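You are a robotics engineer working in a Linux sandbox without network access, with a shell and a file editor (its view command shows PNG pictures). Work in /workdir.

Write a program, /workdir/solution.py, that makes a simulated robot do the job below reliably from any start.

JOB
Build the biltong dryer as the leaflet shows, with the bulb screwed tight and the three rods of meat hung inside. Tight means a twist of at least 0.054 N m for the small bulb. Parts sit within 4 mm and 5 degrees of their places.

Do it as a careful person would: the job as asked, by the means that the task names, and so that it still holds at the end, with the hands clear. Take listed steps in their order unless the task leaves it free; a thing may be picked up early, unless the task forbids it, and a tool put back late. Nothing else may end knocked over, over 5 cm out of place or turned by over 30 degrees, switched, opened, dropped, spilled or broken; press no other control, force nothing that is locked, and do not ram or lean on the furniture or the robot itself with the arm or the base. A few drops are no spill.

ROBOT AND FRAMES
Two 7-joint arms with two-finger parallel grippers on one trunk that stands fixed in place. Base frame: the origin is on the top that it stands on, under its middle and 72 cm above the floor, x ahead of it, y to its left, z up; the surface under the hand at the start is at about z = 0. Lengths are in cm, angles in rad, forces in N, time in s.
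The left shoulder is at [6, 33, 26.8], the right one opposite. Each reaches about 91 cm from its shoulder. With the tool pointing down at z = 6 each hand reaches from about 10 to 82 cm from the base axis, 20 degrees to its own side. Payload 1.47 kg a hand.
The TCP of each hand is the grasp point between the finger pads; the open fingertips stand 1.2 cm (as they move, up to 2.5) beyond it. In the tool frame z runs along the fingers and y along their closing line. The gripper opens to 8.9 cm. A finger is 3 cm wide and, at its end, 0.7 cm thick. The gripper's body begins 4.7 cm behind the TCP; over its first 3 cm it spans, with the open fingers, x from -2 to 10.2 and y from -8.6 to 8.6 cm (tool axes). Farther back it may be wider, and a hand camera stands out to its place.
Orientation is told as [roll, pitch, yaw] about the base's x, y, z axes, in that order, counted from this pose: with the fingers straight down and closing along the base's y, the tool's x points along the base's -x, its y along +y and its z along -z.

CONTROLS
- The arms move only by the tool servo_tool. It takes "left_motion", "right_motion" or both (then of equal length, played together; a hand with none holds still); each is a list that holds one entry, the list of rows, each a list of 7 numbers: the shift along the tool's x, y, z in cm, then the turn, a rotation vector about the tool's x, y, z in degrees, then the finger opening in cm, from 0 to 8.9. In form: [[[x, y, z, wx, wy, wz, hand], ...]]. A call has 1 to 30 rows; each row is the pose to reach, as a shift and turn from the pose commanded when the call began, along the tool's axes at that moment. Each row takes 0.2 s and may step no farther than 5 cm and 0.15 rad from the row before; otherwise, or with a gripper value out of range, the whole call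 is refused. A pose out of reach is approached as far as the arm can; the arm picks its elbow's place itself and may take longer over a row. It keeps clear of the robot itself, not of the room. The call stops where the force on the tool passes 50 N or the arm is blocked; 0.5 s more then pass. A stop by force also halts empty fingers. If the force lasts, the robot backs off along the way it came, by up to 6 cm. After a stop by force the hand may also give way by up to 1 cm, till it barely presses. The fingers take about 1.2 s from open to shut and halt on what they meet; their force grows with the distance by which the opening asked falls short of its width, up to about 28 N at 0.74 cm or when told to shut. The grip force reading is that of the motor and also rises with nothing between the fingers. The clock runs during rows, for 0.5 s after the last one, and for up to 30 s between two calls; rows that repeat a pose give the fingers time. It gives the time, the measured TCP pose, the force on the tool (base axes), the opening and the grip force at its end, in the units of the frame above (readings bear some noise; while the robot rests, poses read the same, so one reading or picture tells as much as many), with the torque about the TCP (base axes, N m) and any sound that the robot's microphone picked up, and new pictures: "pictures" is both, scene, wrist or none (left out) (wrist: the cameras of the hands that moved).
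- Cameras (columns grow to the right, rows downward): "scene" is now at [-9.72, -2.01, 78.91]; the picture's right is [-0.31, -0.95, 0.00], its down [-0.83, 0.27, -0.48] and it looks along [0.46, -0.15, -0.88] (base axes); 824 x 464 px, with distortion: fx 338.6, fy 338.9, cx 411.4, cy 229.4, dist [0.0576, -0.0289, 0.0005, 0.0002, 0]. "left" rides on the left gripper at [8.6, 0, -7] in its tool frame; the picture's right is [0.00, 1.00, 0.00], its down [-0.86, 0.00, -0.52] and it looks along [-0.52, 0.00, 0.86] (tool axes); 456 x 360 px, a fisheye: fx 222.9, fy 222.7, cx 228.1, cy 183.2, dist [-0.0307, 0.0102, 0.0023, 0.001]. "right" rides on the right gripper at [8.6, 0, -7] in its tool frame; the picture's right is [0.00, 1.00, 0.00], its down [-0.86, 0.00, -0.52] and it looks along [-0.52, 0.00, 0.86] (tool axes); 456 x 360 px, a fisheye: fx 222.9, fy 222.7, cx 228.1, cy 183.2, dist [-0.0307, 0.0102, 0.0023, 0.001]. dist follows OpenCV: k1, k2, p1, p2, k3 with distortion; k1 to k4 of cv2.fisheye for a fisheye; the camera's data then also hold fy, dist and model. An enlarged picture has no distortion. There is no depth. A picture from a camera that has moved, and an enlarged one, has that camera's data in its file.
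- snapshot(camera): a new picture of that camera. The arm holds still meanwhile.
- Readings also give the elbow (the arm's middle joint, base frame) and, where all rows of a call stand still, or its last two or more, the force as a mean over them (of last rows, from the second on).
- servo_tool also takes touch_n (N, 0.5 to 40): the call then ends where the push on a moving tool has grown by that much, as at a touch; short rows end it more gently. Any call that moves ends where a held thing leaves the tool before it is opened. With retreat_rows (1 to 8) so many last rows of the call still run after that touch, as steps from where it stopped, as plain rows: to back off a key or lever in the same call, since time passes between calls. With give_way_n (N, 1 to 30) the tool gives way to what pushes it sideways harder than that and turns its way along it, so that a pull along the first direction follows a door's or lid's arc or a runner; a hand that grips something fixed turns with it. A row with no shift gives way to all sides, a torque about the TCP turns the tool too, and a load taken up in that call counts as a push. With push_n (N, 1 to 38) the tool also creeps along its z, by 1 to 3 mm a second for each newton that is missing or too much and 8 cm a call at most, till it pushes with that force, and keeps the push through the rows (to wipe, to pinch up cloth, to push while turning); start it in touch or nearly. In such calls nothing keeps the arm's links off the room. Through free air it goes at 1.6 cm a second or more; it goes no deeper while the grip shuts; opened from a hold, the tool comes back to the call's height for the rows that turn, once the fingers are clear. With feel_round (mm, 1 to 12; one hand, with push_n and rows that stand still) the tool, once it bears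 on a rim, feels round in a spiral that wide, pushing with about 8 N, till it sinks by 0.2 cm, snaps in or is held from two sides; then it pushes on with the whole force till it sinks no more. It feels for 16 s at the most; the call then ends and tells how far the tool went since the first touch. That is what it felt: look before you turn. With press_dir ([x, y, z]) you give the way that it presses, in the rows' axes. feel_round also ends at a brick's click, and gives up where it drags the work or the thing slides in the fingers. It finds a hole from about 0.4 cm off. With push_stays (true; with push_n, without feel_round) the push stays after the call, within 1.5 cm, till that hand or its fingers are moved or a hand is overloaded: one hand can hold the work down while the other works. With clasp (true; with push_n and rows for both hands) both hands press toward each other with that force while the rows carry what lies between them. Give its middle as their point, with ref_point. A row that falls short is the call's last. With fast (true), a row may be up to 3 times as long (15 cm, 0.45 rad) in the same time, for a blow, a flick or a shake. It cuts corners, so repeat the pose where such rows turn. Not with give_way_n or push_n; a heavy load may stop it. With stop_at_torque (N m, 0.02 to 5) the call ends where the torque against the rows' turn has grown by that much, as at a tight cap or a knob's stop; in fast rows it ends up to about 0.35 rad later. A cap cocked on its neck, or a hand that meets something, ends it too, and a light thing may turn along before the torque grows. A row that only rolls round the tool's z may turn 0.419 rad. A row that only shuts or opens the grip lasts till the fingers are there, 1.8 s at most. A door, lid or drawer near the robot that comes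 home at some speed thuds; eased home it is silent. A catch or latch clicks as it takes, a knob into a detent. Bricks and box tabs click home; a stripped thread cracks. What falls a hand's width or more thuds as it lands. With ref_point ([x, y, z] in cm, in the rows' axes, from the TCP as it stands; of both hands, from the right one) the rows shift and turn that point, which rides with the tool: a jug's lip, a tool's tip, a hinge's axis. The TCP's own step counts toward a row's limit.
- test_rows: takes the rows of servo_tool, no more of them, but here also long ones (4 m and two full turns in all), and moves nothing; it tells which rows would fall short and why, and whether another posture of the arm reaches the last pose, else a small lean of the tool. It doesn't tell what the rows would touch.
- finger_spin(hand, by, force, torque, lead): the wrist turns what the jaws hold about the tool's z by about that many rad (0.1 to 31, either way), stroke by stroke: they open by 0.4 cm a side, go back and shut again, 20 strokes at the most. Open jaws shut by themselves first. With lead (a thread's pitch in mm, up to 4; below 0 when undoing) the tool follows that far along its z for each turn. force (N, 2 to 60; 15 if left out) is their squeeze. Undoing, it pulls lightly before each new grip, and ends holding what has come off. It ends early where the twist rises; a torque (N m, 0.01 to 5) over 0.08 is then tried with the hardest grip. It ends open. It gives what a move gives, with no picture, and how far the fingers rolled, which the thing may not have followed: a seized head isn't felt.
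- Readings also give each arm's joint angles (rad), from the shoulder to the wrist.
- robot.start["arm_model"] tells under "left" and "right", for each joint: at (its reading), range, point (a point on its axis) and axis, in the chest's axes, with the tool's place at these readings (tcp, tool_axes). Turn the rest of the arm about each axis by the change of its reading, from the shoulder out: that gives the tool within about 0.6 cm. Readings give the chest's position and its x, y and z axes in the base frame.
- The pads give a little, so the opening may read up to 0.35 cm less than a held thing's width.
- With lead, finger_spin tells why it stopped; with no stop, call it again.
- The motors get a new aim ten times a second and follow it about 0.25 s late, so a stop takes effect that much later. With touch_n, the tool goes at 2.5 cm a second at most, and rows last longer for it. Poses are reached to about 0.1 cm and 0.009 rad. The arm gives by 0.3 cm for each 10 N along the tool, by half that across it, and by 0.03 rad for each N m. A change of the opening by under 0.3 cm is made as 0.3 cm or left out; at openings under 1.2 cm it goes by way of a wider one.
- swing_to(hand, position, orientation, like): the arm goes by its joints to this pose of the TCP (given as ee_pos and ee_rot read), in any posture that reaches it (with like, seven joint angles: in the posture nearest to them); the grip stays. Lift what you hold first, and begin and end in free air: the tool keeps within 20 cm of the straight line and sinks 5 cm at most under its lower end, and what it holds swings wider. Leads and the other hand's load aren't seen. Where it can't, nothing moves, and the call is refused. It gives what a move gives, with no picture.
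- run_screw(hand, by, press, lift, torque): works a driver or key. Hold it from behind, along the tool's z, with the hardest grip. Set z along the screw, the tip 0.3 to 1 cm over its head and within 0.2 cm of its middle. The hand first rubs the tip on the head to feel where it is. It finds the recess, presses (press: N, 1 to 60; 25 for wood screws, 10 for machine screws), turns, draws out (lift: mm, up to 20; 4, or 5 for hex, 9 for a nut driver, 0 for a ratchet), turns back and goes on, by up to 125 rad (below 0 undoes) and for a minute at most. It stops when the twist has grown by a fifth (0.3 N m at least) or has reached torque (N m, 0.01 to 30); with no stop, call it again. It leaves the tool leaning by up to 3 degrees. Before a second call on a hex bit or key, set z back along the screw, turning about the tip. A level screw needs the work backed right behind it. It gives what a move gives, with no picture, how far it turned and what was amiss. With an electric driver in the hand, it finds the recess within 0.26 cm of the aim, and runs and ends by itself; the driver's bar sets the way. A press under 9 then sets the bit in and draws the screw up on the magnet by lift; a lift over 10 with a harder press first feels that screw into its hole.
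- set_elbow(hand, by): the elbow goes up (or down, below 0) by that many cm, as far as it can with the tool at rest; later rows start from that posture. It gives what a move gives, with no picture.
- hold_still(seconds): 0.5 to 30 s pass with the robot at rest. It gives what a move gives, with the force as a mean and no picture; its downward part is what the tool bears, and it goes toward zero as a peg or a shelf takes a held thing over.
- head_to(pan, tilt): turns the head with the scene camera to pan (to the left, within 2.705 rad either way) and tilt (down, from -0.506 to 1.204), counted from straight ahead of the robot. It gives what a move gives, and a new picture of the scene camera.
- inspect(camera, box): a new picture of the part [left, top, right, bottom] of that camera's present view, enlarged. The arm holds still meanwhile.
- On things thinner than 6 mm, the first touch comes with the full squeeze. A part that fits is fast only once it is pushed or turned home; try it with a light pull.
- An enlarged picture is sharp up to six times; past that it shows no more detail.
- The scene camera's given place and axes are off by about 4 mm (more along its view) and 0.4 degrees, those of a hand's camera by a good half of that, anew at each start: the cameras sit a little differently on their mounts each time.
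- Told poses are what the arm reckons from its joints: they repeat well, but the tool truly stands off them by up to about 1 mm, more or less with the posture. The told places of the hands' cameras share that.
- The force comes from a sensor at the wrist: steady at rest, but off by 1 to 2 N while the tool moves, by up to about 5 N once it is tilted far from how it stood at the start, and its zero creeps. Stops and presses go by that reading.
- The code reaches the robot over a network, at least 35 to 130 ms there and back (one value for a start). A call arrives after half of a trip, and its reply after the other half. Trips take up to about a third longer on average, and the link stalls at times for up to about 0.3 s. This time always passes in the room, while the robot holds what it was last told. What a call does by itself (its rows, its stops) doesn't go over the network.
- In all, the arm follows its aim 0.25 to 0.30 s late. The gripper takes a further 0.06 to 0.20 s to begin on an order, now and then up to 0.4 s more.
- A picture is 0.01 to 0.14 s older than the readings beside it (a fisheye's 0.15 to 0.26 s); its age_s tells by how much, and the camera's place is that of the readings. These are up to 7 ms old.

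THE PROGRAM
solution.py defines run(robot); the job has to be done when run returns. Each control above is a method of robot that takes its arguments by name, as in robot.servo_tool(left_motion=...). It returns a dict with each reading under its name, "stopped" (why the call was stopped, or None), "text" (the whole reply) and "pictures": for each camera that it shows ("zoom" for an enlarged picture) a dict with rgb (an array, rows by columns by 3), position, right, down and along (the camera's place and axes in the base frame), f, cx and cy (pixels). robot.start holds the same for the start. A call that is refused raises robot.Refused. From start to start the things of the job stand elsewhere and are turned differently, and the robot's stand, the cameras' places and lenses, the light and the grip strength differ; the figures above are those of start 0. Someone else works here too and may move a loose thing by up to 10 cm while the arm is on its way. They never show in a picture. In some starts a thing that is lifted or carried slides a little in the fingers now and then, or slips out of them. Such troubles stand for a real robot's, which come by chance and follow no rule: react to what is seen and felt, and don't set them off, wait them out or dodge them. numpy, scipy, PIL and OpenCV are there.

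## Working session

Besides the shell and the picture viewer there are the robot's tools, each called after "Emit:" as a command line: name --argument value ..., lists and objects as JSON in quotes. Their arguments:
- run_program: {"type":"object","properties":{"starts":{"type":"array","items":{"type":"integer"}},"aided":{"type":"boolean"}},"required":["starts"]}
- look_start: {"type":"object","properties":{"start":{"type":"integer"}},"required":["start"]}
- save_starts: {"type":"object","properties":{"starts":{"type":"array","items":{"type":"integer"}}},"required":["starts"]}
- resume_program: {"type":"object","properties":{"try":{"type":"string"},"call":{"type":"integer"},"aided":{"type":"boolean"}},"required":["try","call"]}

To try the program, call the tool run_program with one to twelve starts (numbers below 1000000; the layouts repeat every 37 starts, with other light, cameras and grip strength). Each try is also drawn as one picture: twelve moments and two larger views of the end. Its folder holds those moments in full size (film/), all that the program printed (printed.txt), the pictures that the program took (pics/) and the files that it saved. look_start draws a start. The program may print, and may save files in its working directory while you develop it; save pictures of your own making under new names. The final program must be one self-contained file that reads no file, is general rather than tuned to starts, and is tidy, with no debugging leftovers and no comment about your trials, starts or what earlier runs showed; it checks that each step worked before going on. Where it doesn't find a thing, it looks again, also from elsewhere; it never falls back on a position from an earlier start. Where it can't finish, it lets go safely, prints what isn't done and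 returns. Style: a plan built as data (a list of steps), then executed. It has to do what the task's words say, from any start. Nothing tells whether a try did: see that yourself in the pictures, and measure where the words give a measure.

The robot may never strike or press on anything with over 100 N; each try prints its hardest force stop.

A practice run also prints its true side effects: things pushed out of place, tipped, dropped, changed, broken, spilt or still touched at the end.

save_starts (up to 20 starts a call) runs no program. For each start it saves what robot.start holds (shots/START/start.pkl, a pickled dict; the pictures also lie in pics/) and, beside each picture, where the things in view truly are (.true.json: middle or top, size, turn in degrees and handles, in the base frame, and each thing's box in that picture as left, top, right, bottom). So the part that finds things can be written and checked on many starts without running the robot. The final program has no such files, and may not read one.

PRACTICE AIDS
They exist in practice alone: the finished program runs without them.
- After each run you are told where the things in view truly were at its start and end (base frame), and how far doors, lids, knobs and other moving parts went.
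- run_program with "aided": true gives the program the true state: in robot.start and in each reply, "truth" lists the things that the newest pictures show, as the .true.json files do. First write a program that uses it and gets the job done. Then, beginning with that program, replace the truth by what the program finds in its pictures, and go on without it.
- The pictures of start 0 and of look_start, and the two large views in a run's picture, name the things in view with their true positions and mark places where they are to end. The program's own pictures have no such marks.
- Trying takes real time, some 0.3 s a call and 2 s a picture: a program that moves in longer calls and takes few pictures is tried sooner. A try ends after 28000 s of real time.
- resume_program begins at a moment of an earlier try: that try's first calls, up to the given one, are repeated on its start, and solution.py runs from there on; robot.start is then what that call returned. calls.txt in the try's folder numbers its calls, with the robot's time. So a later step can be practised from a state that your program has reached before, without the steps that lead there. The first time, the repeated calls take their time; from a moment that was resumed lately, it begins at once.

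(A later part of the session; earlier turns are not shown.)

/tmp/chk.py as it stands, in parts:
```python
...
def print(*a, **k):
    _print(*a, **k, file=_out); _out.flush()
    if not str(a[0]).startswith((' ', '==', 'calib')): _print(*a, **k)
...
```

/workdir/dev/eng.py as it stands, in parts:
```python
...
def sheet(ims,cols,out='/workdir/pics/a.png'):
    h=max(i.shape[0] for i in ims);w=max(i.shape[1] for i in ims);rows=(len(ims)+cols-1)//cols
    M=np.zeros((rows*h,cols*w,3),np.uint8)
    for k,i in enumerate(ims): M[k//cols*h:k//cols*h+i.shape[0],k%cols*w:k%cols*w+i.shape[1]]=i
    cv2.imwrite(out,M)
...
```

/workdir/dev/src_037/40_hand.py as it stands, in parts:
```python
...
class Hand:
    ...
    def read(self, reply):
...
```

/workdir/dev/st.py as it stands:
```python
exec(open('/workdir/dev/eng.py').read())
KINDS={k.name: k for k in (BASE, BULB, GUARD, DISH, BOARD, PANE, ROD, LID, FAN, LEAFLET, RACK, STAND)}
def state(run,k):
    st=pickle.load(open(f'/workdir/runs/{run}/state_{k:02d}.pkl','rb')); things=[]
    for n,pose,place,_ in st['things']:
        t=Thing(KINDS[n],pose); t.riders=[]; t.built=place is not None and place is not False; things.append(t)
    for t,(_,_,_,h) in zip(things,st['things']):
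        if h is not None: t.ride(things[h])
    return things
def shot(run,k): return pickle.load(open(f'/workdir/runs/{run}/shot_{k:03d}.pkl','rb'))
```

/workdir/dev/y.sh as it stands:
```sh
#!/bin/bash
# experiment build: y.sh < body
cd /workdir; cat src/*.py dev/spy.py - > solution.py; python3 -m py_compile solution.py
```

```bash
cd /workdir; cat > dev/body_swing.py <<'EOF'
def run(robot):
    for k in range(48):
        r = robot.inspect(camera='scene', box=[300, 100, 600, 320])
        T = r['truth']['things'] if isinstance(r['truth'], dict) else r['truth']
        if k == 0:
            for t in T: print(t)
        print(' ', k, [(np.round(t['centre'], 2).tolist(), t.get('tilt')) for t in sorted(T, key=lambda t: t['centre'][0]) if 'rod' in t['name'] and 'stand' not in t['name']])
        if k % 12 == 11: print(robot.hold_still(seconds=20)['time_s'])
EOF
dev/y.sh < dev/body_swing.py; ls runs | tail -20; tail -5 runs/040_start93/calls.txt; tail -5 runs/040_start96/calls.txt; grep -n "== step" runs/040_start93/log.txt runs/040_start96/log.txt | tail -30; ls runs/040_start93 | grep -v shot_ | head -40
```

```text
037_start68
037_start69
037_start70
037_start71
038_start60
038_start68
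039_start60
040_start100
040_start105
040_start74
040_start75
040_start76
040_start77
040_start85
040_start86
040_start88
040_start93
040_start96
040_start97
041_start93
458 864.5 s inspect
459 864.6 s inspect
460 866.4 s test_rows
461 872.0 s servo_tool
462 873.2 s servo_tool
454 816.2 s inspect
455 816.2 s inspect
456 817.9 s test_rows
457 823.5 s servo_tool
458 824.8 s servo_tool
runs/040_start93/log.txt:49:== step 0 screw in the bulb calls 45 cpu 46 [-0.237, -0.415]
runs/040_start93/log.txt:80:== step 1 set the guard over the bulb calls 88 cpu 62 [0.564, -0.415]
runs/040_start93/log.txt:109:== step 2 set the left dish in its pocket calls 146 cpu 82 [0.49, -0.415]
runs/040_start93/log.txt:125:== step 3 set the right dish in its pocket calls 172 cpu 94 [-0.164, -0.415]
runs/040_start93/log.txt:142:== step 4 stand the right board in its slot calls 197 cpu 103 [0.07, -0.415]
runs/040_start93/log.txt:159:== step 5 stand the left board in its slot calls 223 cpu 110 [0.3, -0.415]
runs/040_start93/log.txt:176:== step 6 slide the far pane down its grooves calls 248 cpu 116 [0.297, -0.415]
runs/040_start93/log.txt:193:== step 7 slide the near pane down its grooves calls 274 cpu 129 [0.11, -0.415]
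runs/040_start93/log.txt:215:== step 8 hang the far rod in its notches calls 307 cpu 146 [0.349, -0.415]
runs/040_start93/log.txt:236:== step 9 hang the near rod in its notches calls 343 cpu 167 [0.002, 0.386]
runs/040_start93/log.txt:257:== step 10 hang the middle rod in its notches calls 376 cpu 188 [0.002, 0.152]
runs/040_start93/log.txt:277:== step 11 put on the lid calls 406 cpu 209 [0.002, 0.234]
runs/040_start93/log.txt:294:== step 12 set the fan in the collar calls 431 cpu 225 [0.002, 0.051]
runs/040_start96/log.txt:51:== step 0 screw in the bulb calls 47 cpu 44 [-0.312, -0.342]
runs/040_start96/log.txt:78:== step 1 set the guard over the bulb calls 91 cpu 53 [0.098, -0.342]
runs/040_start96/log.txt:96:== step 2 set the left dish in its pocket calls 120 cpu 68 [0.133, -0.342]
runs/040_start96/log.txt:113:== step 3 set the right dish in its pocket calls 146 cpu 80 [0.073, -0.342]
runs/040_start96/log.txt:129:== step 4 stand the right board in its slot calls 171 cpu 87 [0.218, -0.342]
runs/040_start96/log.txt:147:== step 5 stand the left board in its slot calls 197 cpu 93 [0.255, -0.342]
runs/040_start96/log.txt:174:== step 6 slide the far pane down its grooves calls 234 cpu 104 [0.26, -0.342]
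runs/040_start96/log.txt:191:== step 7 slide the near pane down its grooves calls 260 cpu 115 [0.096, -0.342]
runs/040_start96/log.txt:219:== step 8 hang the far rod in its notches calls 302 cpu 131 [0.553, -0.342]
runs/040_start96/log.txt:240:== step 9 hang the near rod in its notches calls 338 cpu 153 [0.112, 0.344]
runs/040_start96/log.txt:260:== step 10 hang the middle rod in its notches calls 370 cpu 175 [0.112, 0.3]
runs/040_start96/log.txt:280:== step 11 put on the lid calls 400 cpu 197 [0.112, 0.38]
runs/040_start96/log.txt:297:== step 12 set the fan in the collar calls 427 cpu 207 [0.112, 0.305]
calls.txt
film
film.png
log.txt
pics
printed.txt
solution.py
state_00.pkl
state_01.pkl
state_02.pkl
state_03.pkl
state_04.pkl
state_05.pkl
state_06.pkl
state_07.pkl
state_08.pkl
state_09.pkl
state_10.pkl
state_11.pkl
state_12.pkl
state_13.pkl
```

Emit:
resume_program --try "040_start93" --call 406 --aided true

```text
start 93: the program ran to its end; ended at 861 s after 52 calls; force stops 0; side effects: none; picture: runs/042_start93/film.png
truly, at the start (base frame, cm): dryer base middle [31.0, -13.5, 2.2], turned -90.0 degrees; bulb guard middle [33.3, 13.1, 4.0], turned -91.0 degrees; drip dish middle [30.3, 39.8, 1.8], turned -134.0 degrees; end board middle [48.3, 23.9, 8.1], turned 179.0 degrees; window pane middle [39.7, 24.0, 7.4], turned -91.0 degrees; drip dish middle [10.6, 20.2, 1.3], turned 8.0 degrees; end board middle [52.9, 23.8, 8.1], turned 179.0 degrees; window pane middle [43.9, 24.0, 7.4], turned -91.0 degrees; rod of biltong middle [43.5, -50.0, 8.6], turned -90.0 degrees; rod of biltong middle [47.7, -50.0, 8.6], turned -90.0 degrees; rod of biltong middle [51.9, -50.0, 8.6], turned -90.0 degrees; dryer lid middle [28.3, -57.3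, 2.3], turned -112.0 degrees; round fan middle [6.7, 10.5, 1.5], turned -169.0 degrees; small bulb middle [34.3, 20.1, 3.3], turned -91.0 degrees; panel rack middle [38.7, 24.0, 1.6], turned -91.0 degrees; biltong dryer leaflet middle [54.1, -13.3, 13.3], turned -91.0 degrees
truly, at the end (base frame, cm): dryer base middle [31.0, -13.5, 2.2], turned -90.0 degrees; bulb guard middle [31.1, -13.4, 5.7], turned -121.0 degrees; drip dish middle [31.2, -6.7, 2.3], turned -90.0 degrees; end board middle [31.2, -25.0, 8.4], turned 90.0 degrees; window pane middle [36.7, -13.5, 9.1], turned -90.0 degrees; drip dish middle [31.1, -20.3, 2.3], turned 90.0 degrees; end board middle [31.2, -2.0, 8.4], turned -90.0 degrees; window pane middle [25.7, -13.4, 9.1], turned -90.0 degrees; rod of biltong middle [34.4, -13.4, 10.2], turned -90.0 degrees; rod of biltong middle [28.2, -13.4, 10.2], turned 90.0 degrees; rod of biltong middle [31.2, -13.4, 10.2], turned -90.0 degrees; dryer lid middle [28.2, -57.3, 2.3], turned -112.0 degrees; round fan middle [6.7, 10.5, 1.5], turned -169.0 degrees; biltong dryer leaflet middle [54.1, -13.3, 13.3], turned -91.0 degrees; panel rack middle [38.5, 24.1, 1.6], turned -91.0 degrees; rod stand middle [38.4, -50.0, 7.1], turned -90.0 degrees
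{'name': 'dryer base', 'centre': [31.0, -13.5, 2.2], 'size': [26.8, 15.5, 4.4], 'yaw': -90.0, 'tilt': 0, 'foot_top_z': [0.0, 4.4]}
{'name': 'bulb guard', 'centre': [31.1, -13.4, 5.7], 'size': [5.1, 5.1, 6.6], 'yaw': -121.0, 'tilt': 0, 'foot_top_z': [2.4, 9.0]}
{'name': 'drip dish', 'centre': [31.2, -6.7, 2.3], 'size': [5.6, 9.0, 2.6], 'yaw': -90.0, 'tilt': 0, 'foot_top_z': [1.0, 3.6]}
{'name': 'end board', 'centre': [31.2, -25.0, 8.4], 'size': [1.2, 13.0, 14.8], 'yaw': 90.0, 'tilt': 0, 'foot_top_z': [1.0, 15.8]}
{'name': 'window pane', 'centre': [36.7, -13.5, 9.1], 'size': [22.7, 0.8, 13.4], 'yaw': -90.0, 'tilt': 0, 'foot_top_z': [2.4, 15.8]}
{'name': 'drip dish', 'centre': [31.1, -20.3, 2.3], 'size': [5.6, 9.0, 2.6], 'yaw': 90.0, 'tilt': 0, 'foot_top_z': [1.0, 3.6]}
{'name': 'end board', 'centre': [31.2, -2.0, 8.4], 'size': [1.2, 13.0, 14.8], 'yaw': -90.0, 'tilt': 0, 'foot_top_z': [1.0, 15.8]}
{'name': 'window pane', 'centre': [25.7, -13.4, 9.1], 'size': [22.7, 0.8, 13.4], 'yaw': -90.0, 'tilt': 0, 'foot_top_z': [2.4, 15.8]}
{'name': 'rod of biltong', 'centre': [34.4, -13.4, 10.2], 'size': [24.0, 0.9, 10.0], 'yaw': -90.0, 'tilt': 0, 'foot_top_z': [5.2, 15.2]}
{'name': 'rod of biltong', 'centre': [28.4, -13.4, 10.2], 'size': [24.0, 0.9, 10.0], 'yaw': 90.0, 'tilt': 5, 'foot_top_z': [5.2, 15.2]}
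{'name': 'rod of biltong', 'centre': [31.2, -13.4, 10.2], 'size': [24.0, 0.9, 10.0], 'yaw': -90.0, 'tilt': 0, 'foot_top_z': [5.2, 15.2]}
{'name': 'dryer lid', 'centre': [28.2, -57.3, 2.3], 'size': [26.0, 14.8, 3.2], 'yaw': -112.0, 'tilt': 0, 'foot_top_z': [0.7, 3.9]}
{'name': 'round fan', 'centre': [6.7, 10.5, 1.5], 'size': [5.6, 5.6, 3.0], 'yaw': -169.0, 'tilt': 0, 'foot_top_z': [0.0, 3.0]}
{'name': 'biltong dryer leaflet', 'centre': [54.1, -13.3, 13.3], 'size': [42.0, 19.3, 26.5], 'yaw': -91.0, 'tilt': 0, 'foot_top_z': [0.0, 26.5]}
{'name': 'panel rack', 'centre': [38.5, 24.1, 1.6], 'size': [27.6, 32.6, 3.1], 'yaw': -91.0, 'tilt': 0, 'foot_top_z': [0.0, 3.1]}
{'name': 'rod stand', 'centre': [38.4, -50.0, 7.1], 'size': [27.6, 32.6, 14.2], 'yaw': -90.0, 'tilt': 0, 'foot_top_z': [0.0, 14.2]}
796.4
818.0
839.6
861.2
```

```bash
cd /workdir; sed -n 215,320p runs/040_start93/log.txt | cut -c1-220
```

```text
== step 8 hang the far rod in its notches calls 307 cpu 146 [0.349, -0.415]
  take right (43.19 -50.01 14.38 y-90.2 t14.3) put (34.04 -13.46 15.99 y-90.3 t14.1)
   elbow right [ -2.41 -34.3   55.3 ] -0.393 None
   examine rod stand 0.71 (38.48 -49.99 -0.00 y-0.2 t0.0) -> (38.47 -49.95 0.01 y-0.1 t0.1) 116
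   examine rod 0.76 (43.46 -49.96 3.62 y-0.1 t0.1) -> (43.45 -49.81 3.59 y-0.5 t0.4) 115
   examine rod 0.79 (43.45 -49.81 3.59 y-0.5 t0.4) -> (43.45 -49.98 3.57 y-0.4 t0.2) 118
   near 0.87
   gripped 640.9 [43.15, -49.94, 14.34] F [-0.4, -0.2, 0.7] T [-0.02, -0.02, 0.01] w 0.75   
   examine rod 0.75 (43.45 -49.98 3.57 y-0.4 t0.2) -> (43.42 -49.92 3.63 y-0.1 t0.5) 119
   base 0.77 (31.12 -13.42 -0.01 y-0.3 t0.3)
    load 0 0 0.75 [-0.091  0.013 -0.019 -0.001  0.001 -0.004]
   sight (31.10 -13.43 -0.02 y-0.3 t0.3) held 0.75 [-0.115  0.031 -0.022 -0.002  0.    -0.003] ['0.59', '0.80', '0.88'] 120
   base 0.76 (31.10 -13.47 -0.02 y-0.3 t0.3)
    load 0 0 0.65 [ 0.015 -0.003 -0.044  0.     0.     0.002]
   sight (31.10 -13.47 -0.02 y-0.3 t0.3) held 0.65 [ 0.023 -0.004 -0.022  0.    -0.003  0.002] ['0.47', '0.81', '0.63'] 123
   stop 663.9 [34.16, -13.35, 15.95] F [-0.5, 0.2, 0.4] T [-0.13, -0.03, -0.01] w 0.75 the force on the tool changed by as much  
   lowered to 0.04 (0, 0)
   base 0.80 (31.09 -13.43 -0.00 y-0.2 t0.4)
   examine rod 0.82 0.82 (34.32 -13.45 5.18 y-0.2 t0.4) -> (34.26 -13.47 5.24 y-0.3 t0.3) 128
   planned 0.79 [-0.036 -0.     0.039 -0.007 -0.001 -0.004]
   placed [-0.036 -0.     0.039 -0.007 -0.001 -0.004]
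== step 9 hang the near rod in its notches calls 343 cpu 167 [0.002, 0.386]
  take right (47.34 -49.98 14.41 y89.9 t14.4) put (28.29 -13.45 16.00 y-90.2 t14.7)
   examine rod stand 0.72 (38.47 -49.95 0.01 y-0.1 t0.1) -> (38.44 -50.02 -0.00 y-0.2 t0.1) 130
   examine rod 0.79 (47.64 -50.04 3.61 y-0.2 t0.1) -> (47.63 -50.01 3.54 y-0.2 t0.1) 129
   examine rod 0.85 (47.63 -50.01 3.54 y-0.2 t0.1) -> (47.64 -49.98 3.50 y-0.2 t0.1) 132
   near 0.92
   gripped 692.3 [47.33, -49.92, 14.31] F [0.1, 0.7, 0.3] T [-0.1, 0.0, -0.09] w 0.75   
   examine rod 0.80 (47.64 -49.98 3.50 y-0.2 t0.1) -> (47.61 -49.96 3.55 y0.0 t0.2) 133
   elbow right [ -1.8  -35.39  55.41] 0.161 None
   base 0.72 (31.12 -13.42 -0.00 y-0.3 t0.3)
    load 0 0 0.78 [ 0.051 -0.005  0.428  0.    -0.007  0.   ]
   sight (31.13 -13.42 -0.01 y-0.3 t0.3) held 0.78 [ 0.107 -0.005  0.387  0.    -0.007 -0.   ] ['0.69', '0.79', '0.91'] 134
   base 0.75 (31.15 -13.46 -0.01 y-0.3 t0.3)
    load 0 0 0.74 [-0.011  0.008  0.071 -0.001  0.002 -0.004]
   sight (31.14 -13.46 -0.01 y-0.3 t0.3) held 0.74 [ 0.004  0.006  0.043 -0.001  0.001 -0.004] ['0.60', '0.77', '0.88'] 137
   stop 720.4 [28.46, -13.57, 16.47] F [0.2, 0.1, 0.1] T [0.04, 0.11, -0.03] w 0.75 the force on the tool changed by as much  
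   lowered to 0.06 (0, 0)
   base 0.78 (31.14 -13.38 0.00 y-0.3 t0.3)
   examine rod 0.81 0.81 (27.97 -13.38 5.22 y179.7 t0.3) -> (27.99 -13.42 5.23 y179.8 t0.3) 142
   planned 0.79 [-0.011  0.049  0.039 -0.    -0.     0.003]
   placed [-0.011  0.049  0.039 -0.    -0.     0.003]
== step 10 hang the middle rod in its notches calls 376 cpu 188 [0.002, 0.152]
  take right (51.82 -50.07 14.45 y-90.2 t0.1) put (31.22 -13.42 16.03 y-90.3 t0.3)
   examine rod stand 0.75 (38.44 -50.02 -0.00 y-0.2 t0.1) -> (38.43 -49.97 -0.01 y-0.1 t0.2) 144
   examine rod 0.78 (51.82 -49.99 3.63 y-0.1 t0.2) -> (51.89 -50.03 3.56 y0.4 t0.3) 143
   examine rod 0.81 (51.89 -50.03 3.56 y0.4 t0.3) -> (51.88 -50.07 3.50 y0.4 t0.4) 146
   near 0.85
   gripped 746.4 [51.81, -50.06, 14.36] F [0.2, 0.5, 0.0] T [-0.22, 0.02, -0.09] w 0.75   
   examine rod 0.74 (51.88 -50.07 3.50 y0.4 t0.4) -> (51.85 -50.08 3.53 y0.5 t0.2) 147
   base 0.74 (31.12 -13.43 -0.01 y-0.2 t0.3)
    load 0 0 0.79 [ 0.027 -0.001 -0.051  0.     0.002 -0.001]
   sight (31.12 -13.43 -0.02 y-0.2 t0.3) held 0.79 [ 0.019 -0.006 -0.129  0.     0.004 -0.001] ['0.75', '0.81', '0.79'] 148
   base 0.75 (31.12 -13.47 -0.02 y-0.2 t0.3)
    load 0 0 0.72 [-0.03  -0.009  0.025  0.001 -0.001 -0.002]
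   sight (31.13 -13.47 -0.02 y-0.2 t0.3) held 0.72 [-0.01  -0.013 -0.01   0.001 -0.001 -0.003] ['0.64', '0.70', '0.78'] 151
   stop 770.9 [31.22, -13.49, 15.96] F [0.0, -0.2, 0.5] T [-0.06, 0.02, 0.0] w 0.75 the force on the tool changed by as much  
   lowered to 0.09 (0, 0)
   base 0.80 (31.13 -13.41 0.01 y-0.2 t0.3)
   examine rod 0.82 0.81 (31.16 -13.43 5.21 y-0.2 t0.3) -> (31.18 -13.40 5.27 y-0.1 t0.4) 156
   planned 0.77 [ 0.009 -0.007  0.1   -0.001  0.     0.   ]
   placed [ 0.009 -0.007  0.1   -0.001  0.     0.   ]
== step 11 put on the lid calls 406 cpu 209 [0.002, 0.234]
  take right (28.24 -57.26 4.51 y157.9 t0.5) put (31.22 -13.46 19.07 y179.8 t0.3)
   examine lid 0.80 0.55 0.79 (28.24 -57.23 0.55 y-22.1 t0.5) -> (28.19 -57.29 0.76 y-21.8 t0.1) 157
   examine lid 0.90 (28.19 -57.29 0.76 y-21.8 t0.1) -> (28.18 -57.28 0.78 y-21.8 t0.1) 159
   near 0.88
   gripped 798.7 [28.24, -57.3, 4.69] F [0.1, 0.6, 0.1] T [0.02, -0.01, 0.01] w 5.51   
   examine lid 0.85 (28.18 -57.28 0.78 y-21.8 t0.1) -> (28.15 -57.30 0.83 y-21.8 t0.1) 160
   elbow right [ -1.91 -38.1   55.01] 0.049 None
   base 0.72 (31.10 -13.49 -0.01 y-0.2 t0.3)
    load 0 0 0.81 [-0.06   0.002 -0.086  0.004  0.006  0.004]
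   sight (31.09 -13.47 -0.01 y-0.2 t0.3) held 0.81 [-0.049  0.018 -0.073  0.002  0.006  0.004] ['0.74', '0.83', '0.91'] 161
   stop 813.7 [31.29, -13.47, 18.99] F [-0.1, -0.1, -2.4] T [0.04, -0.05, -0.01] w 5.51 the force on the tool changed by as much  
   lowered to 0.01 (0, 0)
   base 0.73 (31.12 -13.52 -0.01 y-0.1 t0.3)
   examine lid 0.85 0.84 (31.19 -13.54 15.09 y-0.1 t0.3) -> (31.21 -13.47 15.10 y-0.1 t0.2) 166
   planned 0.85 [ 0.023  0.061  0.012 -0.001 -0.002  0.   ]
   placed [ 0.023  0.061  0.012 -0.001 -0.002  0.   ]
== step 12 set the fan in the collar calls 431 cpu 225 [0.002, 0.051]
   elbow right [ -2.39 -28.59  55.  ] -0.176 None
  take left (6.75 10.50 3.51 y120.0 t1.1) put (31.23 -13.47 20.07 y134.9 t0.2)
   examine fan 0.91 0.91 0.55 (6.69 10.48 0.39 y-0.0 t1.1) -> (6.64 10.44 0.07 y-0.0 t0.1) 167
   examine fan 0.95 (6.64 10.44 0.07 y-0.0 t0.1) -> (6.64 10.44 0.07 y-0.0 t0.1) 169
   near 1.00
   gripped 848.1 [6.61, 10.4, 3.14] F [-0.2, 0.1, 0.5] T [-0.02, 0.01, 0.0] w 5.59   
   examine fan 0.78 (6.64 10.44 0.07 y-0.0 t0.1) -> (6.56 10.29 0.05 y-0.0 t0.3) 170
   base 0.73 (31.09 -13.49 0.01 y-0.1 t0.5)
    load 0 0 0.91 [ 0.127  0.052 -0.082  0.004 -0.     0.   ]
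   sight (31.10 -13.48 0.01 y-0.1 t0.5) held 0.91 [ 0.08   0.044 -0.023  0.004 -0.002  0.   ] ['0.90', '0.95', '0.90'] 171
   stop 860.4 [31.26, -13.35, 19.96] F [-0.2, 0.1, 0.7] T [0.03, -0.02, 0.01] w 5.59 the force on the tool changed by as much  
   lowered to -0.11 (0, 0)
   base 0.86 (31.16 -13.52 0.02 y0.0 t0.5)
   examine fan 0.96 0.96 (31.31 -13.54 16.99 y15.0 t0.4) -> (31.30 -13.49 16.97 y15.0 t0.2) 176
   planned 0.96 [-0.001  0.051 -0.011 -0.003 -0.006 -0.   ]
   placed [-0.001  0.051 -0.011 -0.003 -0.006 -0.   ]
== end calls 459
```

```bash
cd /workdir; cut -c1-200 runs/042_start93/log.txt | tail -52
```

```text
  0 [([28.4, -13.4, 10.2], 5), ([31.2, -13.4, 10.2], 0), ([34.4, -13.4, 10.2], 0)]
  1 [([28.2, -13.4, 10.2], 3), ([31.2, -13.4, 10.2], 0), ([34.4, -13.4, 10.2], 0)]
  2 [([27.8, -13.4, 10.2], 2), ([31.2, -13.4, 10.2], 0), ([34.4, -13.4, 10.2], 0)]
  3 [([27.6, -13.4, 10.2], 5), ([31.2, -13.4, 10.2], 0), ([34.4, -13.4, 10.2], 0)]
  4 [([27.8, -13.4, 10.2], 3), ([31.2, -13.4, 10.2], 0), ([34.4, -13.4, 10.2], 0)]
  5 [([28.2, -13.4, 10.2], 3), ([31.2, -13.4, 10.2], 0), ([34.4, -13.4, 10.2], 0)]
  6 [([28.4, -13.4, 10.2], 5), ([31.2, -13.4, 10.2], 0), ([34.4, -13.4, 10.2], 0)]
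  7 [([28.2, -13.4, 10.2], 2), ([31.2, -13.4, 10.2], 0), ([34.4, -13.4, 10.2], 0)]
  8 [([27.8, -13.4, 10.2], 2), ([31.2, -13.4, 10.2], 0), ([34.4, -13.4, 10.2], 0)]
  9 [([27.6, -13.4, 10.2], 5), ([31.2, -13.4, 10.2], 0), ([34.4, -13.4, 10.2], 0)]
  10 [([27.9, -13.4, 10.2], 2), ([31.2, -13.4, 10.2], 0), ([34.4, -13.4, 10.2], 0)]
  11 [([28.3, -13.4, 10.2], 3), ([31.2, -13.4, 10.2], 0), ([34.4, -13.4, 10.2], 0)]
796.4
  12 [([27.8, -13.4, 10.2], 3), ([31.2, -13.4, 10.2], 0), ([34.4, -13.4, 10.2], 0)]
  13 [([28.2, -13.4, 10.2], 2), ([31.2, -13.4, 10.2], 0), ([34.4, -13.4, 10.2], 0)]
  14 [([28.4, -13.4, 10.2], 5), ([31.2, -13.4, 10.2], 0), ([34.4, -13.4, 10.2], 0)]
  15 [([28.1, -13.4, 10.2], 2), ([31.2, -13.4, 10.2], 0), ([34.4, -13.4, 10.2], 0)]
  16 [([27.7, -13.4, 10.2], 4), ([31.2, -13.4, 10.2], 0), ([34.4, -13.4, 10.2], 0)]
  17 [([27.6, -13.4, 10.2], 5), ([31.2, -13.4, 10.2], 0), ([34.4, -13.4, 10.2], 0)]
  18 [([27.8, -13.4, 10.2], 2), ([31.2, -13.4, 10.2], 0), ([34.4, -13.4, 10.2], 0)]
  19 [([28.2, -13.4, 10.2], 3), ([31.2, -13.4, 10.2], 0), ([34.4, -13.4, 10.2], 0)]
  20 [([28.4, -13.4, 10.2], 5), ([31.2, -13.4, 10.2], 0), ([34.4, -13.4, 10.2], 0)]
  21 [([28.1, -13.4, 10.2], 2), ([31.2, -13.4, 10.2], 0), ([34.4, -13.4, 10.2], 0)]
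  22 [([27.8, -13.4, 10.2], 3), ([31.2, -13.4, 10.2], 0), ([34.4, -13.4, 10.2], 0)]
  23 [([27.6, -13.4, 10.2], 5), ([31.2, -13.4, 10.2], 0), ([34.4, -13.4, 10.2], 0)]
818.0
  24 [([27.9, -13.4, 10.2], 2), ([31.2, -13.4, 10.2], 0), ([34.4, -13.4, 10.2], 0)]
  25 [([27.6, -13.4, 10.2], 5), ([31.2, -13.4, 10.2], 0), ([34.4, -13.4, 10.2], 0)]
  26 [([27.9, -13.4, 10.2], 2), ([31.2, -13.4, 10.2], 0), ([34.4, -13.4, 10.2], 0)]
  27 [([28.2, -13.4, 10.2], 3), ([31.2, -13.4, 10.2], 0), ([34.4, -13.4, 10.2], 0)]
  28 [([28.4, -13.4, 10.2], 5), ([31.2, -13.4, 10.2], 0), ([34.4, -13.4, 10.2], 0)]
  29 [([28.1, -13.4, 10.2], 2), ([31.2, -13.4, 10.2], 0), ([34.4, -13.4, 10.2], 0)]
  30 [([27.8, -13.4, 10.2], 3), ([31.2, -13.4, 10.2], 0), ([34.4, -13.4, 10.2], 0)]
  31 [([27.7, -13.4, 10.2], 5), ([31.2, -13.4, 10.2], 0), ([34.4, -13.4, 10.2], 0)]
  32 [([28.0, -13.4, 10.2], 0), ([31.2, -13.4, 10.2], 0), ([34.4, -13.4, 10.2], 0)]
  33 [([28.4, -13.4, 10.2], 5), ([31.2, -13.4, 10.2], 0), ([34.4, -13.4, 10.2], 0)]
  34 [([28.3, -13.4, 10.2], 4), ([31.2, -13.4, 10.2], 0), ([34.4, -13.4, 10.2], 0)]
  35 [([27.9, -13.4, 10.2], 2), ([31.2, -13.4, 10.2], 0), ([34.4, -13.4, 10.2], 0)]
839.6
  36 [([28.3, -13.4, 10.2], 4), ([31.2, -13.4, 10.2], 0), ([34.4, -13.4, 10.2], 0)]
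  37 [([28.0, -13.4, 10.2], 0), ([31.2, -13.4, 10.2], 0), ([34.4, -13.4, 10.2], 0)]
  38 [([27.7, -13.4, 10.2], 5), ([31.2, -13.4, 10.2], 0), ([34.4, -13.4, 10.2], 0)]
  39 [([27.8, -13.4, 10.2], 3), ([31.2, -13.4, 10.2], 0), ([34.4, -13.4, 10.2], 0)]
  40 [([28.2, -13.4, 10.2], 2), ([31.2, -13.4, 10.2], 0), ([34.4, -13.4, 10.2], 0)]
  41 [([28.4, -13.4, 10.2], 5), ([31.2, -13.4, 10.2], 0), ([34.4, -13.4, 10.2], 0)]
  42 [([28.2, -13.4, 10.2], 3), ([31.2, -13.4, 10.2], 0), ([34.4, -13.4, 10.2], 0)]
  43 [([27.8, -13.4, 10.2], 3), ([31.2, -13.4, 10.2], 0), ([34.4, -13.4, 10.2], 0)]
  44 [([27.6, -13.4, 10.2], 5), ([31.2, -13.4, 10.2], 0), ([34.4, -13.4, 10.2], 0)]
  45 [([27.9, -13.4, 10.2], 2), ([31.2, -13.4, 10.2], 0), ([34.4, -13.4, 10.2], 0)]
  46 [([28.3, -13.4, 10.2], 3), ([31.2, -13.4, 10.2], 0), ([34.4, -13.4, 10.2], 0)]
  47 [([28.3, -13.4, 10.2], 4), ([31.2, -13.4, 10.2], 0), ([34.4, -13.4, 10.2], 0)]
861.2
```

```bash
cd /workdir; cat dev/t45.py dev/fake.py; sed -n 219,279p runs/040_start96/log.txt | grep -E "==|take|sight|lowered" | cut -c1-200; python3 dev/t45.py 3 040_start93:134 040_start93:135 040_start93:136 040_start93:137 040_start93:138 040_start93:139
```

```text
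exec(open('/workdir/dev/st.py').read())
ims=[]
for run,n in [a.split(':') for a in sys.argv[2:]]:
    s=shot(run,int(n)); im=s['data']['rgb'][...,::-1].copy(); im=cv2.resize(im,None,fx=456/im.shape[1],fy=456/im.shape[1])
    cv2.putText(im,run+' '+n,(4,14),0,.45,(0,255,255)); ims.append(im)
sheet(ims,int(sys.argv[1]))
exec(open('/workdir/dev/st.py').read())
def say(*a): pass
class Fake:
    Refused=RuntimeError
    def test_rows(s,**k): return {'text':'every row is in reach'}
def builder(run,k):
    st=pickle.load(open(f'/workdir/runs/{run}/state_{k:02d}.pkl','rb')); r=Fake(); r.start=st['start']; b=Builder(r)
    b.things=state(run,k); b.base=b.all(BASE)[0]; b.wall=st['wall'] if 'wall' in st else st['room'][1][:, 1].max()
    for c, m in zip((b.scene, b.hands[0].camera, b.hands[1].camera), st['mounts']): c.mount.pose = m; c.mount.doubt(FIXED)
    for h,(aim,op,rep) in zip(b.hands,st['hands']): h.aim,h.opening=aim,op; h.read(rep)
    b.safe_height=0.0
    def park(h):
        x,y=b.base.pose[:2,3]+(0,35*h.outward); ahead=6+math.sqrt(max(28**2-(y-h.shoulder[1])**2,18**2))
        h.aim=h.pose=tool_pose((ahead,y,36),math.atan2(-35*h.outward,x-ahead),-0.35); h.elbow=np.array([0,40*h.outward,55.])
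    b.park=park
    return b
== step 8 hang the far rod in its notches calls 302 cpu 131 [0.553, -0.342]
  take right (42.78 -50.69 14.44 y-92.0 t14.4) put (34.09 -13.39 15.99 y-90.2 t14.1)
   sight (31.12 -13.36 -0.04 y-0.2 t0.2) held 0.82 [-0.059 -0.013  0.017  0.001 -0.003  0.004] ['0.85', '0.79', '0.87'] 119
   sight (31.13 -13.42 -0.03 y-0.2 t0.2) held 0.70 [-0.027 -0.005  0.578  0.     0.061  0.   ] ['0.73', '0.81', '0.62'] 122
   lowered to -0.01 (0, 0)
== step 9 hang the near rod in its notches calls 338 cpu 153 [0.112, 0.344]
  take right (46.87 -50.93 14.45 y88.0 t14.4) put (28.27 -13.41 15.99 y-90.2 t14.5)
   sight (31.16 -13.41 -0.04 y-0.2 t0.1) held 0.78 [ 0.078 -0.007 -0.001  0.001 -0.006  0.004] ['0.70', '0.80', '0.88'] 133
   sight (31.17 -13.42 0.01 y-0.2 t0.1) held 0.79 [ 0.099 -0.02  -0.125  0.002 -0.009  0.003] ['0.74', '0.68', '0.96'] 136
   lowered to 0.13 (0, 0)
== step 10 hang the middle rod in its notches calls 370 cpu 175 [0.112, 0.3]
  take right (51.45 -51.00 14.51 y-92.0 t0.1) put (31.09 -13.38 16.06 y-90.1 t0.1)
   sight (31.12 -13.36 0.01 y-0.1 t0.1) held 0.82 [-0.03   0.     0.078 -0.     0.007  0.003] ['0.86', '0.81', '0.88'] 147
   sight (31.10 -13.40 -0.01 y-0.1 t0.1) held 0.76 [ 0.008 -0.007  0.058  0.001  0.003 -0.001] ['0.75', '0.70', '0.92'] 150
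   lowered to 0.07 (0, 0)
```

View /workdir/pics/a.png

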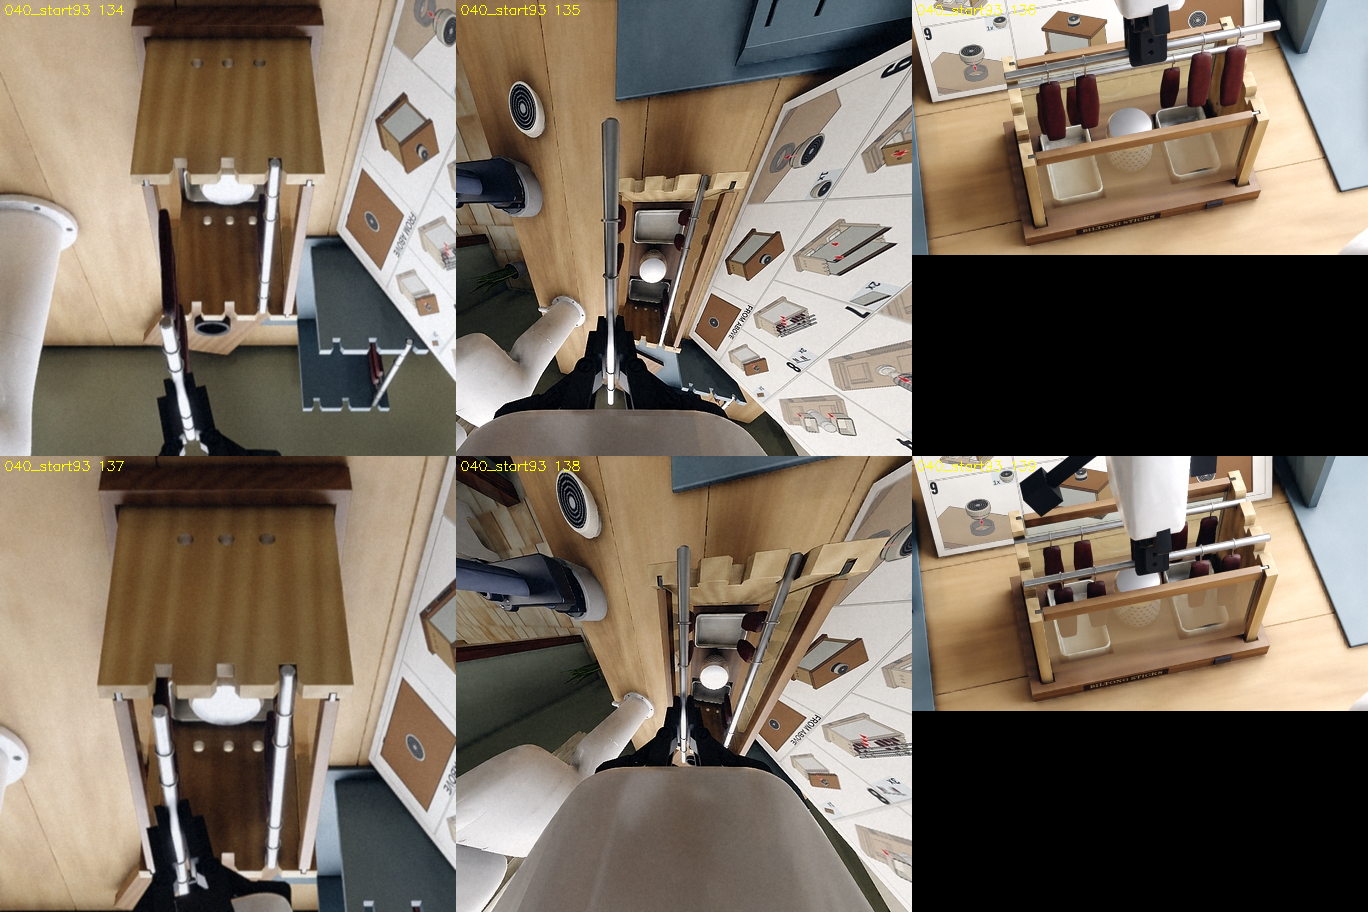

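```bash
cd /workdir; cat dev/st.py; python3 - <<'EOF'
exec(open('/workdir/dev/st.py').read())
ims=[]
for run,n in [('040_start93',116),('040_start93',130),('040_start93',144),('040_start93',122),('040_start93',136),('040_start93',150)]:
    s=shot(run,n); im=s['data']['rgb'][...,::-1].copy()
    im=np.clip(255*(im/255.)**0.6,0,255).astype(np.uint8)
    cv2.putText(im,run+' %d'%n,(4,14),0,.45,(0,255,255)); ims.append(im)
sheet(ims,2)
EOF
```

```text
exec(open('/workdir/dev/eng.py').read())
KINDS={k.name: k for k in (BASE, BULB, GUARD, DISH, BOARD, PANE, ROD, LID, FAN, LEAFLET, RACK, STAND)}
def state(run,k):
    st=pickle.load(open(f'/workdir/runs/{run}/state_{k:02d}.pkl','rb')); things=[]
    for n,pose,place,_ in st['things']:
        t=Thing(KINDS[n],pose); t.riders=[]; t.built=place is not None and place is not False; things.append(t)
    for t,(_,_,_,h) in zip(things,st['things']):
        if h is not None: t.ride(things[h])
    return things
def shot(run,k): return pickle.load(open(f'/workdir/runs/{run}/shot_{k:03d}.pkl','rb'))
```

View /workdir/pics/a.png

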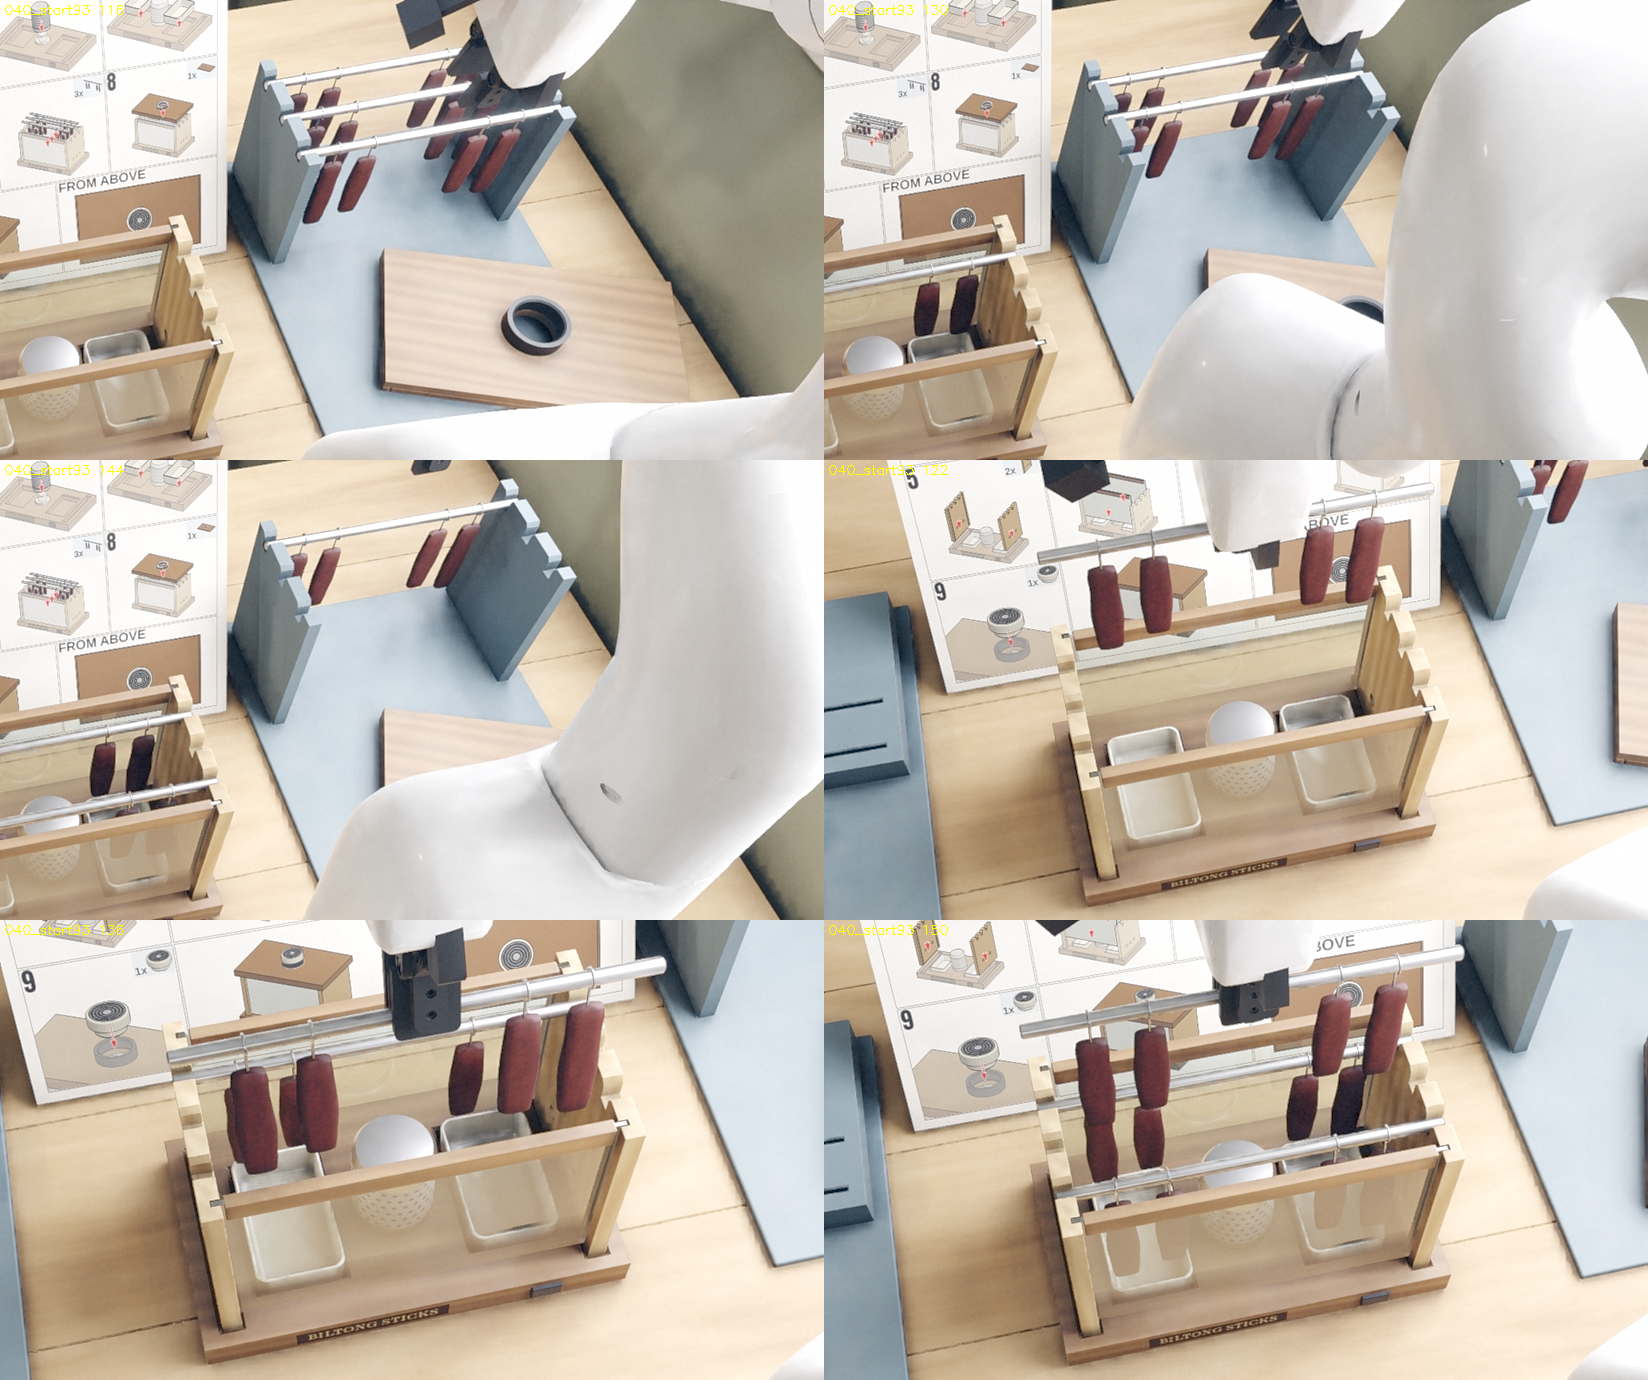

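Emit:
resume_program --try "040_start96" --call 400 --aided true

```text
start 96: the program ran to its end; ended at 815 s after 52 calls; force stops 0; side effects: none; picture: runs/043_start96/film.png
truly, at the start (base frame, cm): dryer base middle [31.0, -13.5, 2.2], turned -90.0 degrees; bulb guard middle [6.1, 19.8, 3.3], turned -5.0 degrees; drip dish middle [30.3, 33.6, 2.0], turned -114.0 degrees; end board middle [48.1, 23.0, 8.1], turned 180.0 degrees; window pane middle [39.5, 23.0, 7.4], turned -90.0 degrees; drip dish middle [18.4, 34.3, 1.7], turned 36.0 degrees; end board middle [52.7, 23.0, 8.1], turned 180.0 degrees; window pane middle [43.7, 23.0, 7.4], turned -90.0 degrees; rod of biltong middle [43.1, -50.8, 8.6], turned -92.0 degrees; rod of biltong middle [47.3, -50.9, 8.6], turned -92.0 degrees; rod of biltong middle [51.5, -51.1, 8.6], turned -92.0 degrees; dryer lid middle [23.3, -57.2, 2.1], turned 144.0 degrees; round fan middle [26.8, 21.3, 2.2], turned -76.0 degrees; small bulb middle [34.1, 19.0, 3.3], turned -90.0 degrees; biltong dryer leaflet middle [53.5, -13.5, 13.3], turned -90.0 degrees; panel rack middle [38.5, 23.0, 1.6], turned -90.0 degrees
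truly, at the end (base frame, cm): dryer base middle [31.0, -13.4, 2.2], turned -90.0 degrees; bulb guard middle [31.1, -13.4, 5.7], turned 25.0 degrees; drip dish middle [31.1, -20.3, 2.3], turned 90.0 degrees; end board middle [31.1, -24.9, 8.4], turned 90.0 degrees; window pane middle [36.7, -13.5, 9.1], turned -90.0 degrees; drip dish middle [31.3, -6.6, 2.3], turned 90.0 degrees; end board middle [31.2, -2.0, 8.4], turned -90.0 degrees; window pane middle [25.6, -13.4, 9.1], turned 90.0 degrees; rod of biltong middle [34.3, -13.4, 10.2], turned -90.0 degrees; rod of biltong middle [28.0, -13.5, 10.2], turned 90.0 degrees; rod of biltong middle [31.0, -13.5, 10.2], turned -90.0 degrees; dryer lid middle [23.3, -57.2, 2.1], turned 144.0 degrees; round fan middle [26.7, 21.4, 2.2], turned -76.0 degrees; small bulb middle [31.2, -13.4, 5.5], turned -119.0 degrees; biltong dryer leaflet middle [53.5, -13.5, 13.3], turned -90.0 degrees; panel rack middle [38.4, 23.0, 1.6], turned -90.0 degrees
{'name': 'dryer base', 'centre': [31.0, -13.4, 2.2], 'size': [26.8, 15.5, 4.4], 'yaw': -90.0, 'tilt': 0, 'foot_top_z': [0.0, 4.4]}
{'name': 'bulb guard', 'centre': [31.1, -13.4, 5.7], 'size': [5.1, 5.1, 6.6], 'yaw': 25.0, 'tilt': 0, 'foot_top_z': [2.4, 9.0]}
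{'name': 'drip dish', 'centre': [31.1, -20.3, 2.3], 'size': [5.6, 9.0, 2.6], 'yaw': 90.0, 'tilt': 0, 'foot_top_z': [1.0, 3.6]}
{'name': 'end board', 'centre': [31.1, -24.9, 8.4], 'size': [1.2, 13.0, 14.8], 'yaw': 90.0, 'tilt': 0, 'foot_top_z': [1.0, 15.8]}
{'name': 'window pane', 'centre': [36.7, -13.5, 9.1], 'size': [22.7, 0.8, 13.4], 'yaw': -90.0, 'tilt': 0, 'foot_top_z': [2.4, 15.8]}
{'name': 'drip dish', 'centre': [31.3, -6.6, 2.3], 'size': [5.6, 9.0, 2.6], 'yaw': 90.0, 'tilt': 0, 'foot_top_z': [1.0, 3.6]}
{'name': 'end board', 'centre': [31.2, -2.0, 8.4], 'size': [1.2, 13.0, 14.8], 'yaw': -90.0, 'tilt': 0, 'foot_top_z': [1.0, 15.8]}
{'name': 'window pane', 'centre': [25.6, -13.4, 9.1], 'size': [22.7, 0.8, 13.4], 'yaw': 90.0, 'tilt': 0, 'foot_top_z': [2.4, 15.8]}
{'name': 'rod of biltong', 'centre': [34.3, -13.4, 10.2], 'size': [24.0, 0.9, 10.0], 'yaw': -90.0, 'tilt': 0, 'foot_top_z': [5.2, 15.2]}
{'name': 'rod of biltong', 'centre': [28.0, -13.5, 10.2], 'size': [24.0, 0.9, 10.0], 'yaw': 90.0, 'tilt': 0, 'foot_top_z': [5.2, 15.2]}
{'name': 'rod of biltong', 'centre': [31.2, -13.5, 10.2], 'size': [24.0, 0.9, 10.0], 'yaw': -90.0, 'tilt': 1, 'foot_top_z': [5.2, 15.2]}
{'name': 'dryer lid', 'centre': [23.3, -57.2, 2.1], 'size': [26.0, 14.8, 3.2], 'yaw': 144.0, 'tilt': 3, 'foot_top_z': [0.0, 4.2]}
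{'name': 'round fan', 'centre': [26.7, 21.4, 2.2], 'size': [5.6, 5.6, 3.0], 'yaw': -76.0, 'tilt': 0, 'foot_top_z': [0.7, 3.7]}
{'name': 'small bulb', 'centre': [31.2, -13.4, 5.5], 'size': [2.6, 2.6, 4.9], 'yaw': -119.0, 'tilt': 0, 'foot_top_z': [3.0, 7.9]}
{'name': 'biltong dryer leaflet', 'centre': [53.5, -13.5, 13.3], 'size': [42.0, 19.3, 26.5], 'yaw': -90.0, 'tilt': 0, 'foot_top_z': [0.0, 26.5]}
{'name': 'panel rack', 'centre': [38.4, 23.0, 1.6], 'size': [27.6, 32.6, 3.1], 'yaw': -90.0, 'tilt': 0, 'foot_top_z': [0.0, 3.1]}
751.1
772.3
793.5
814.9
```

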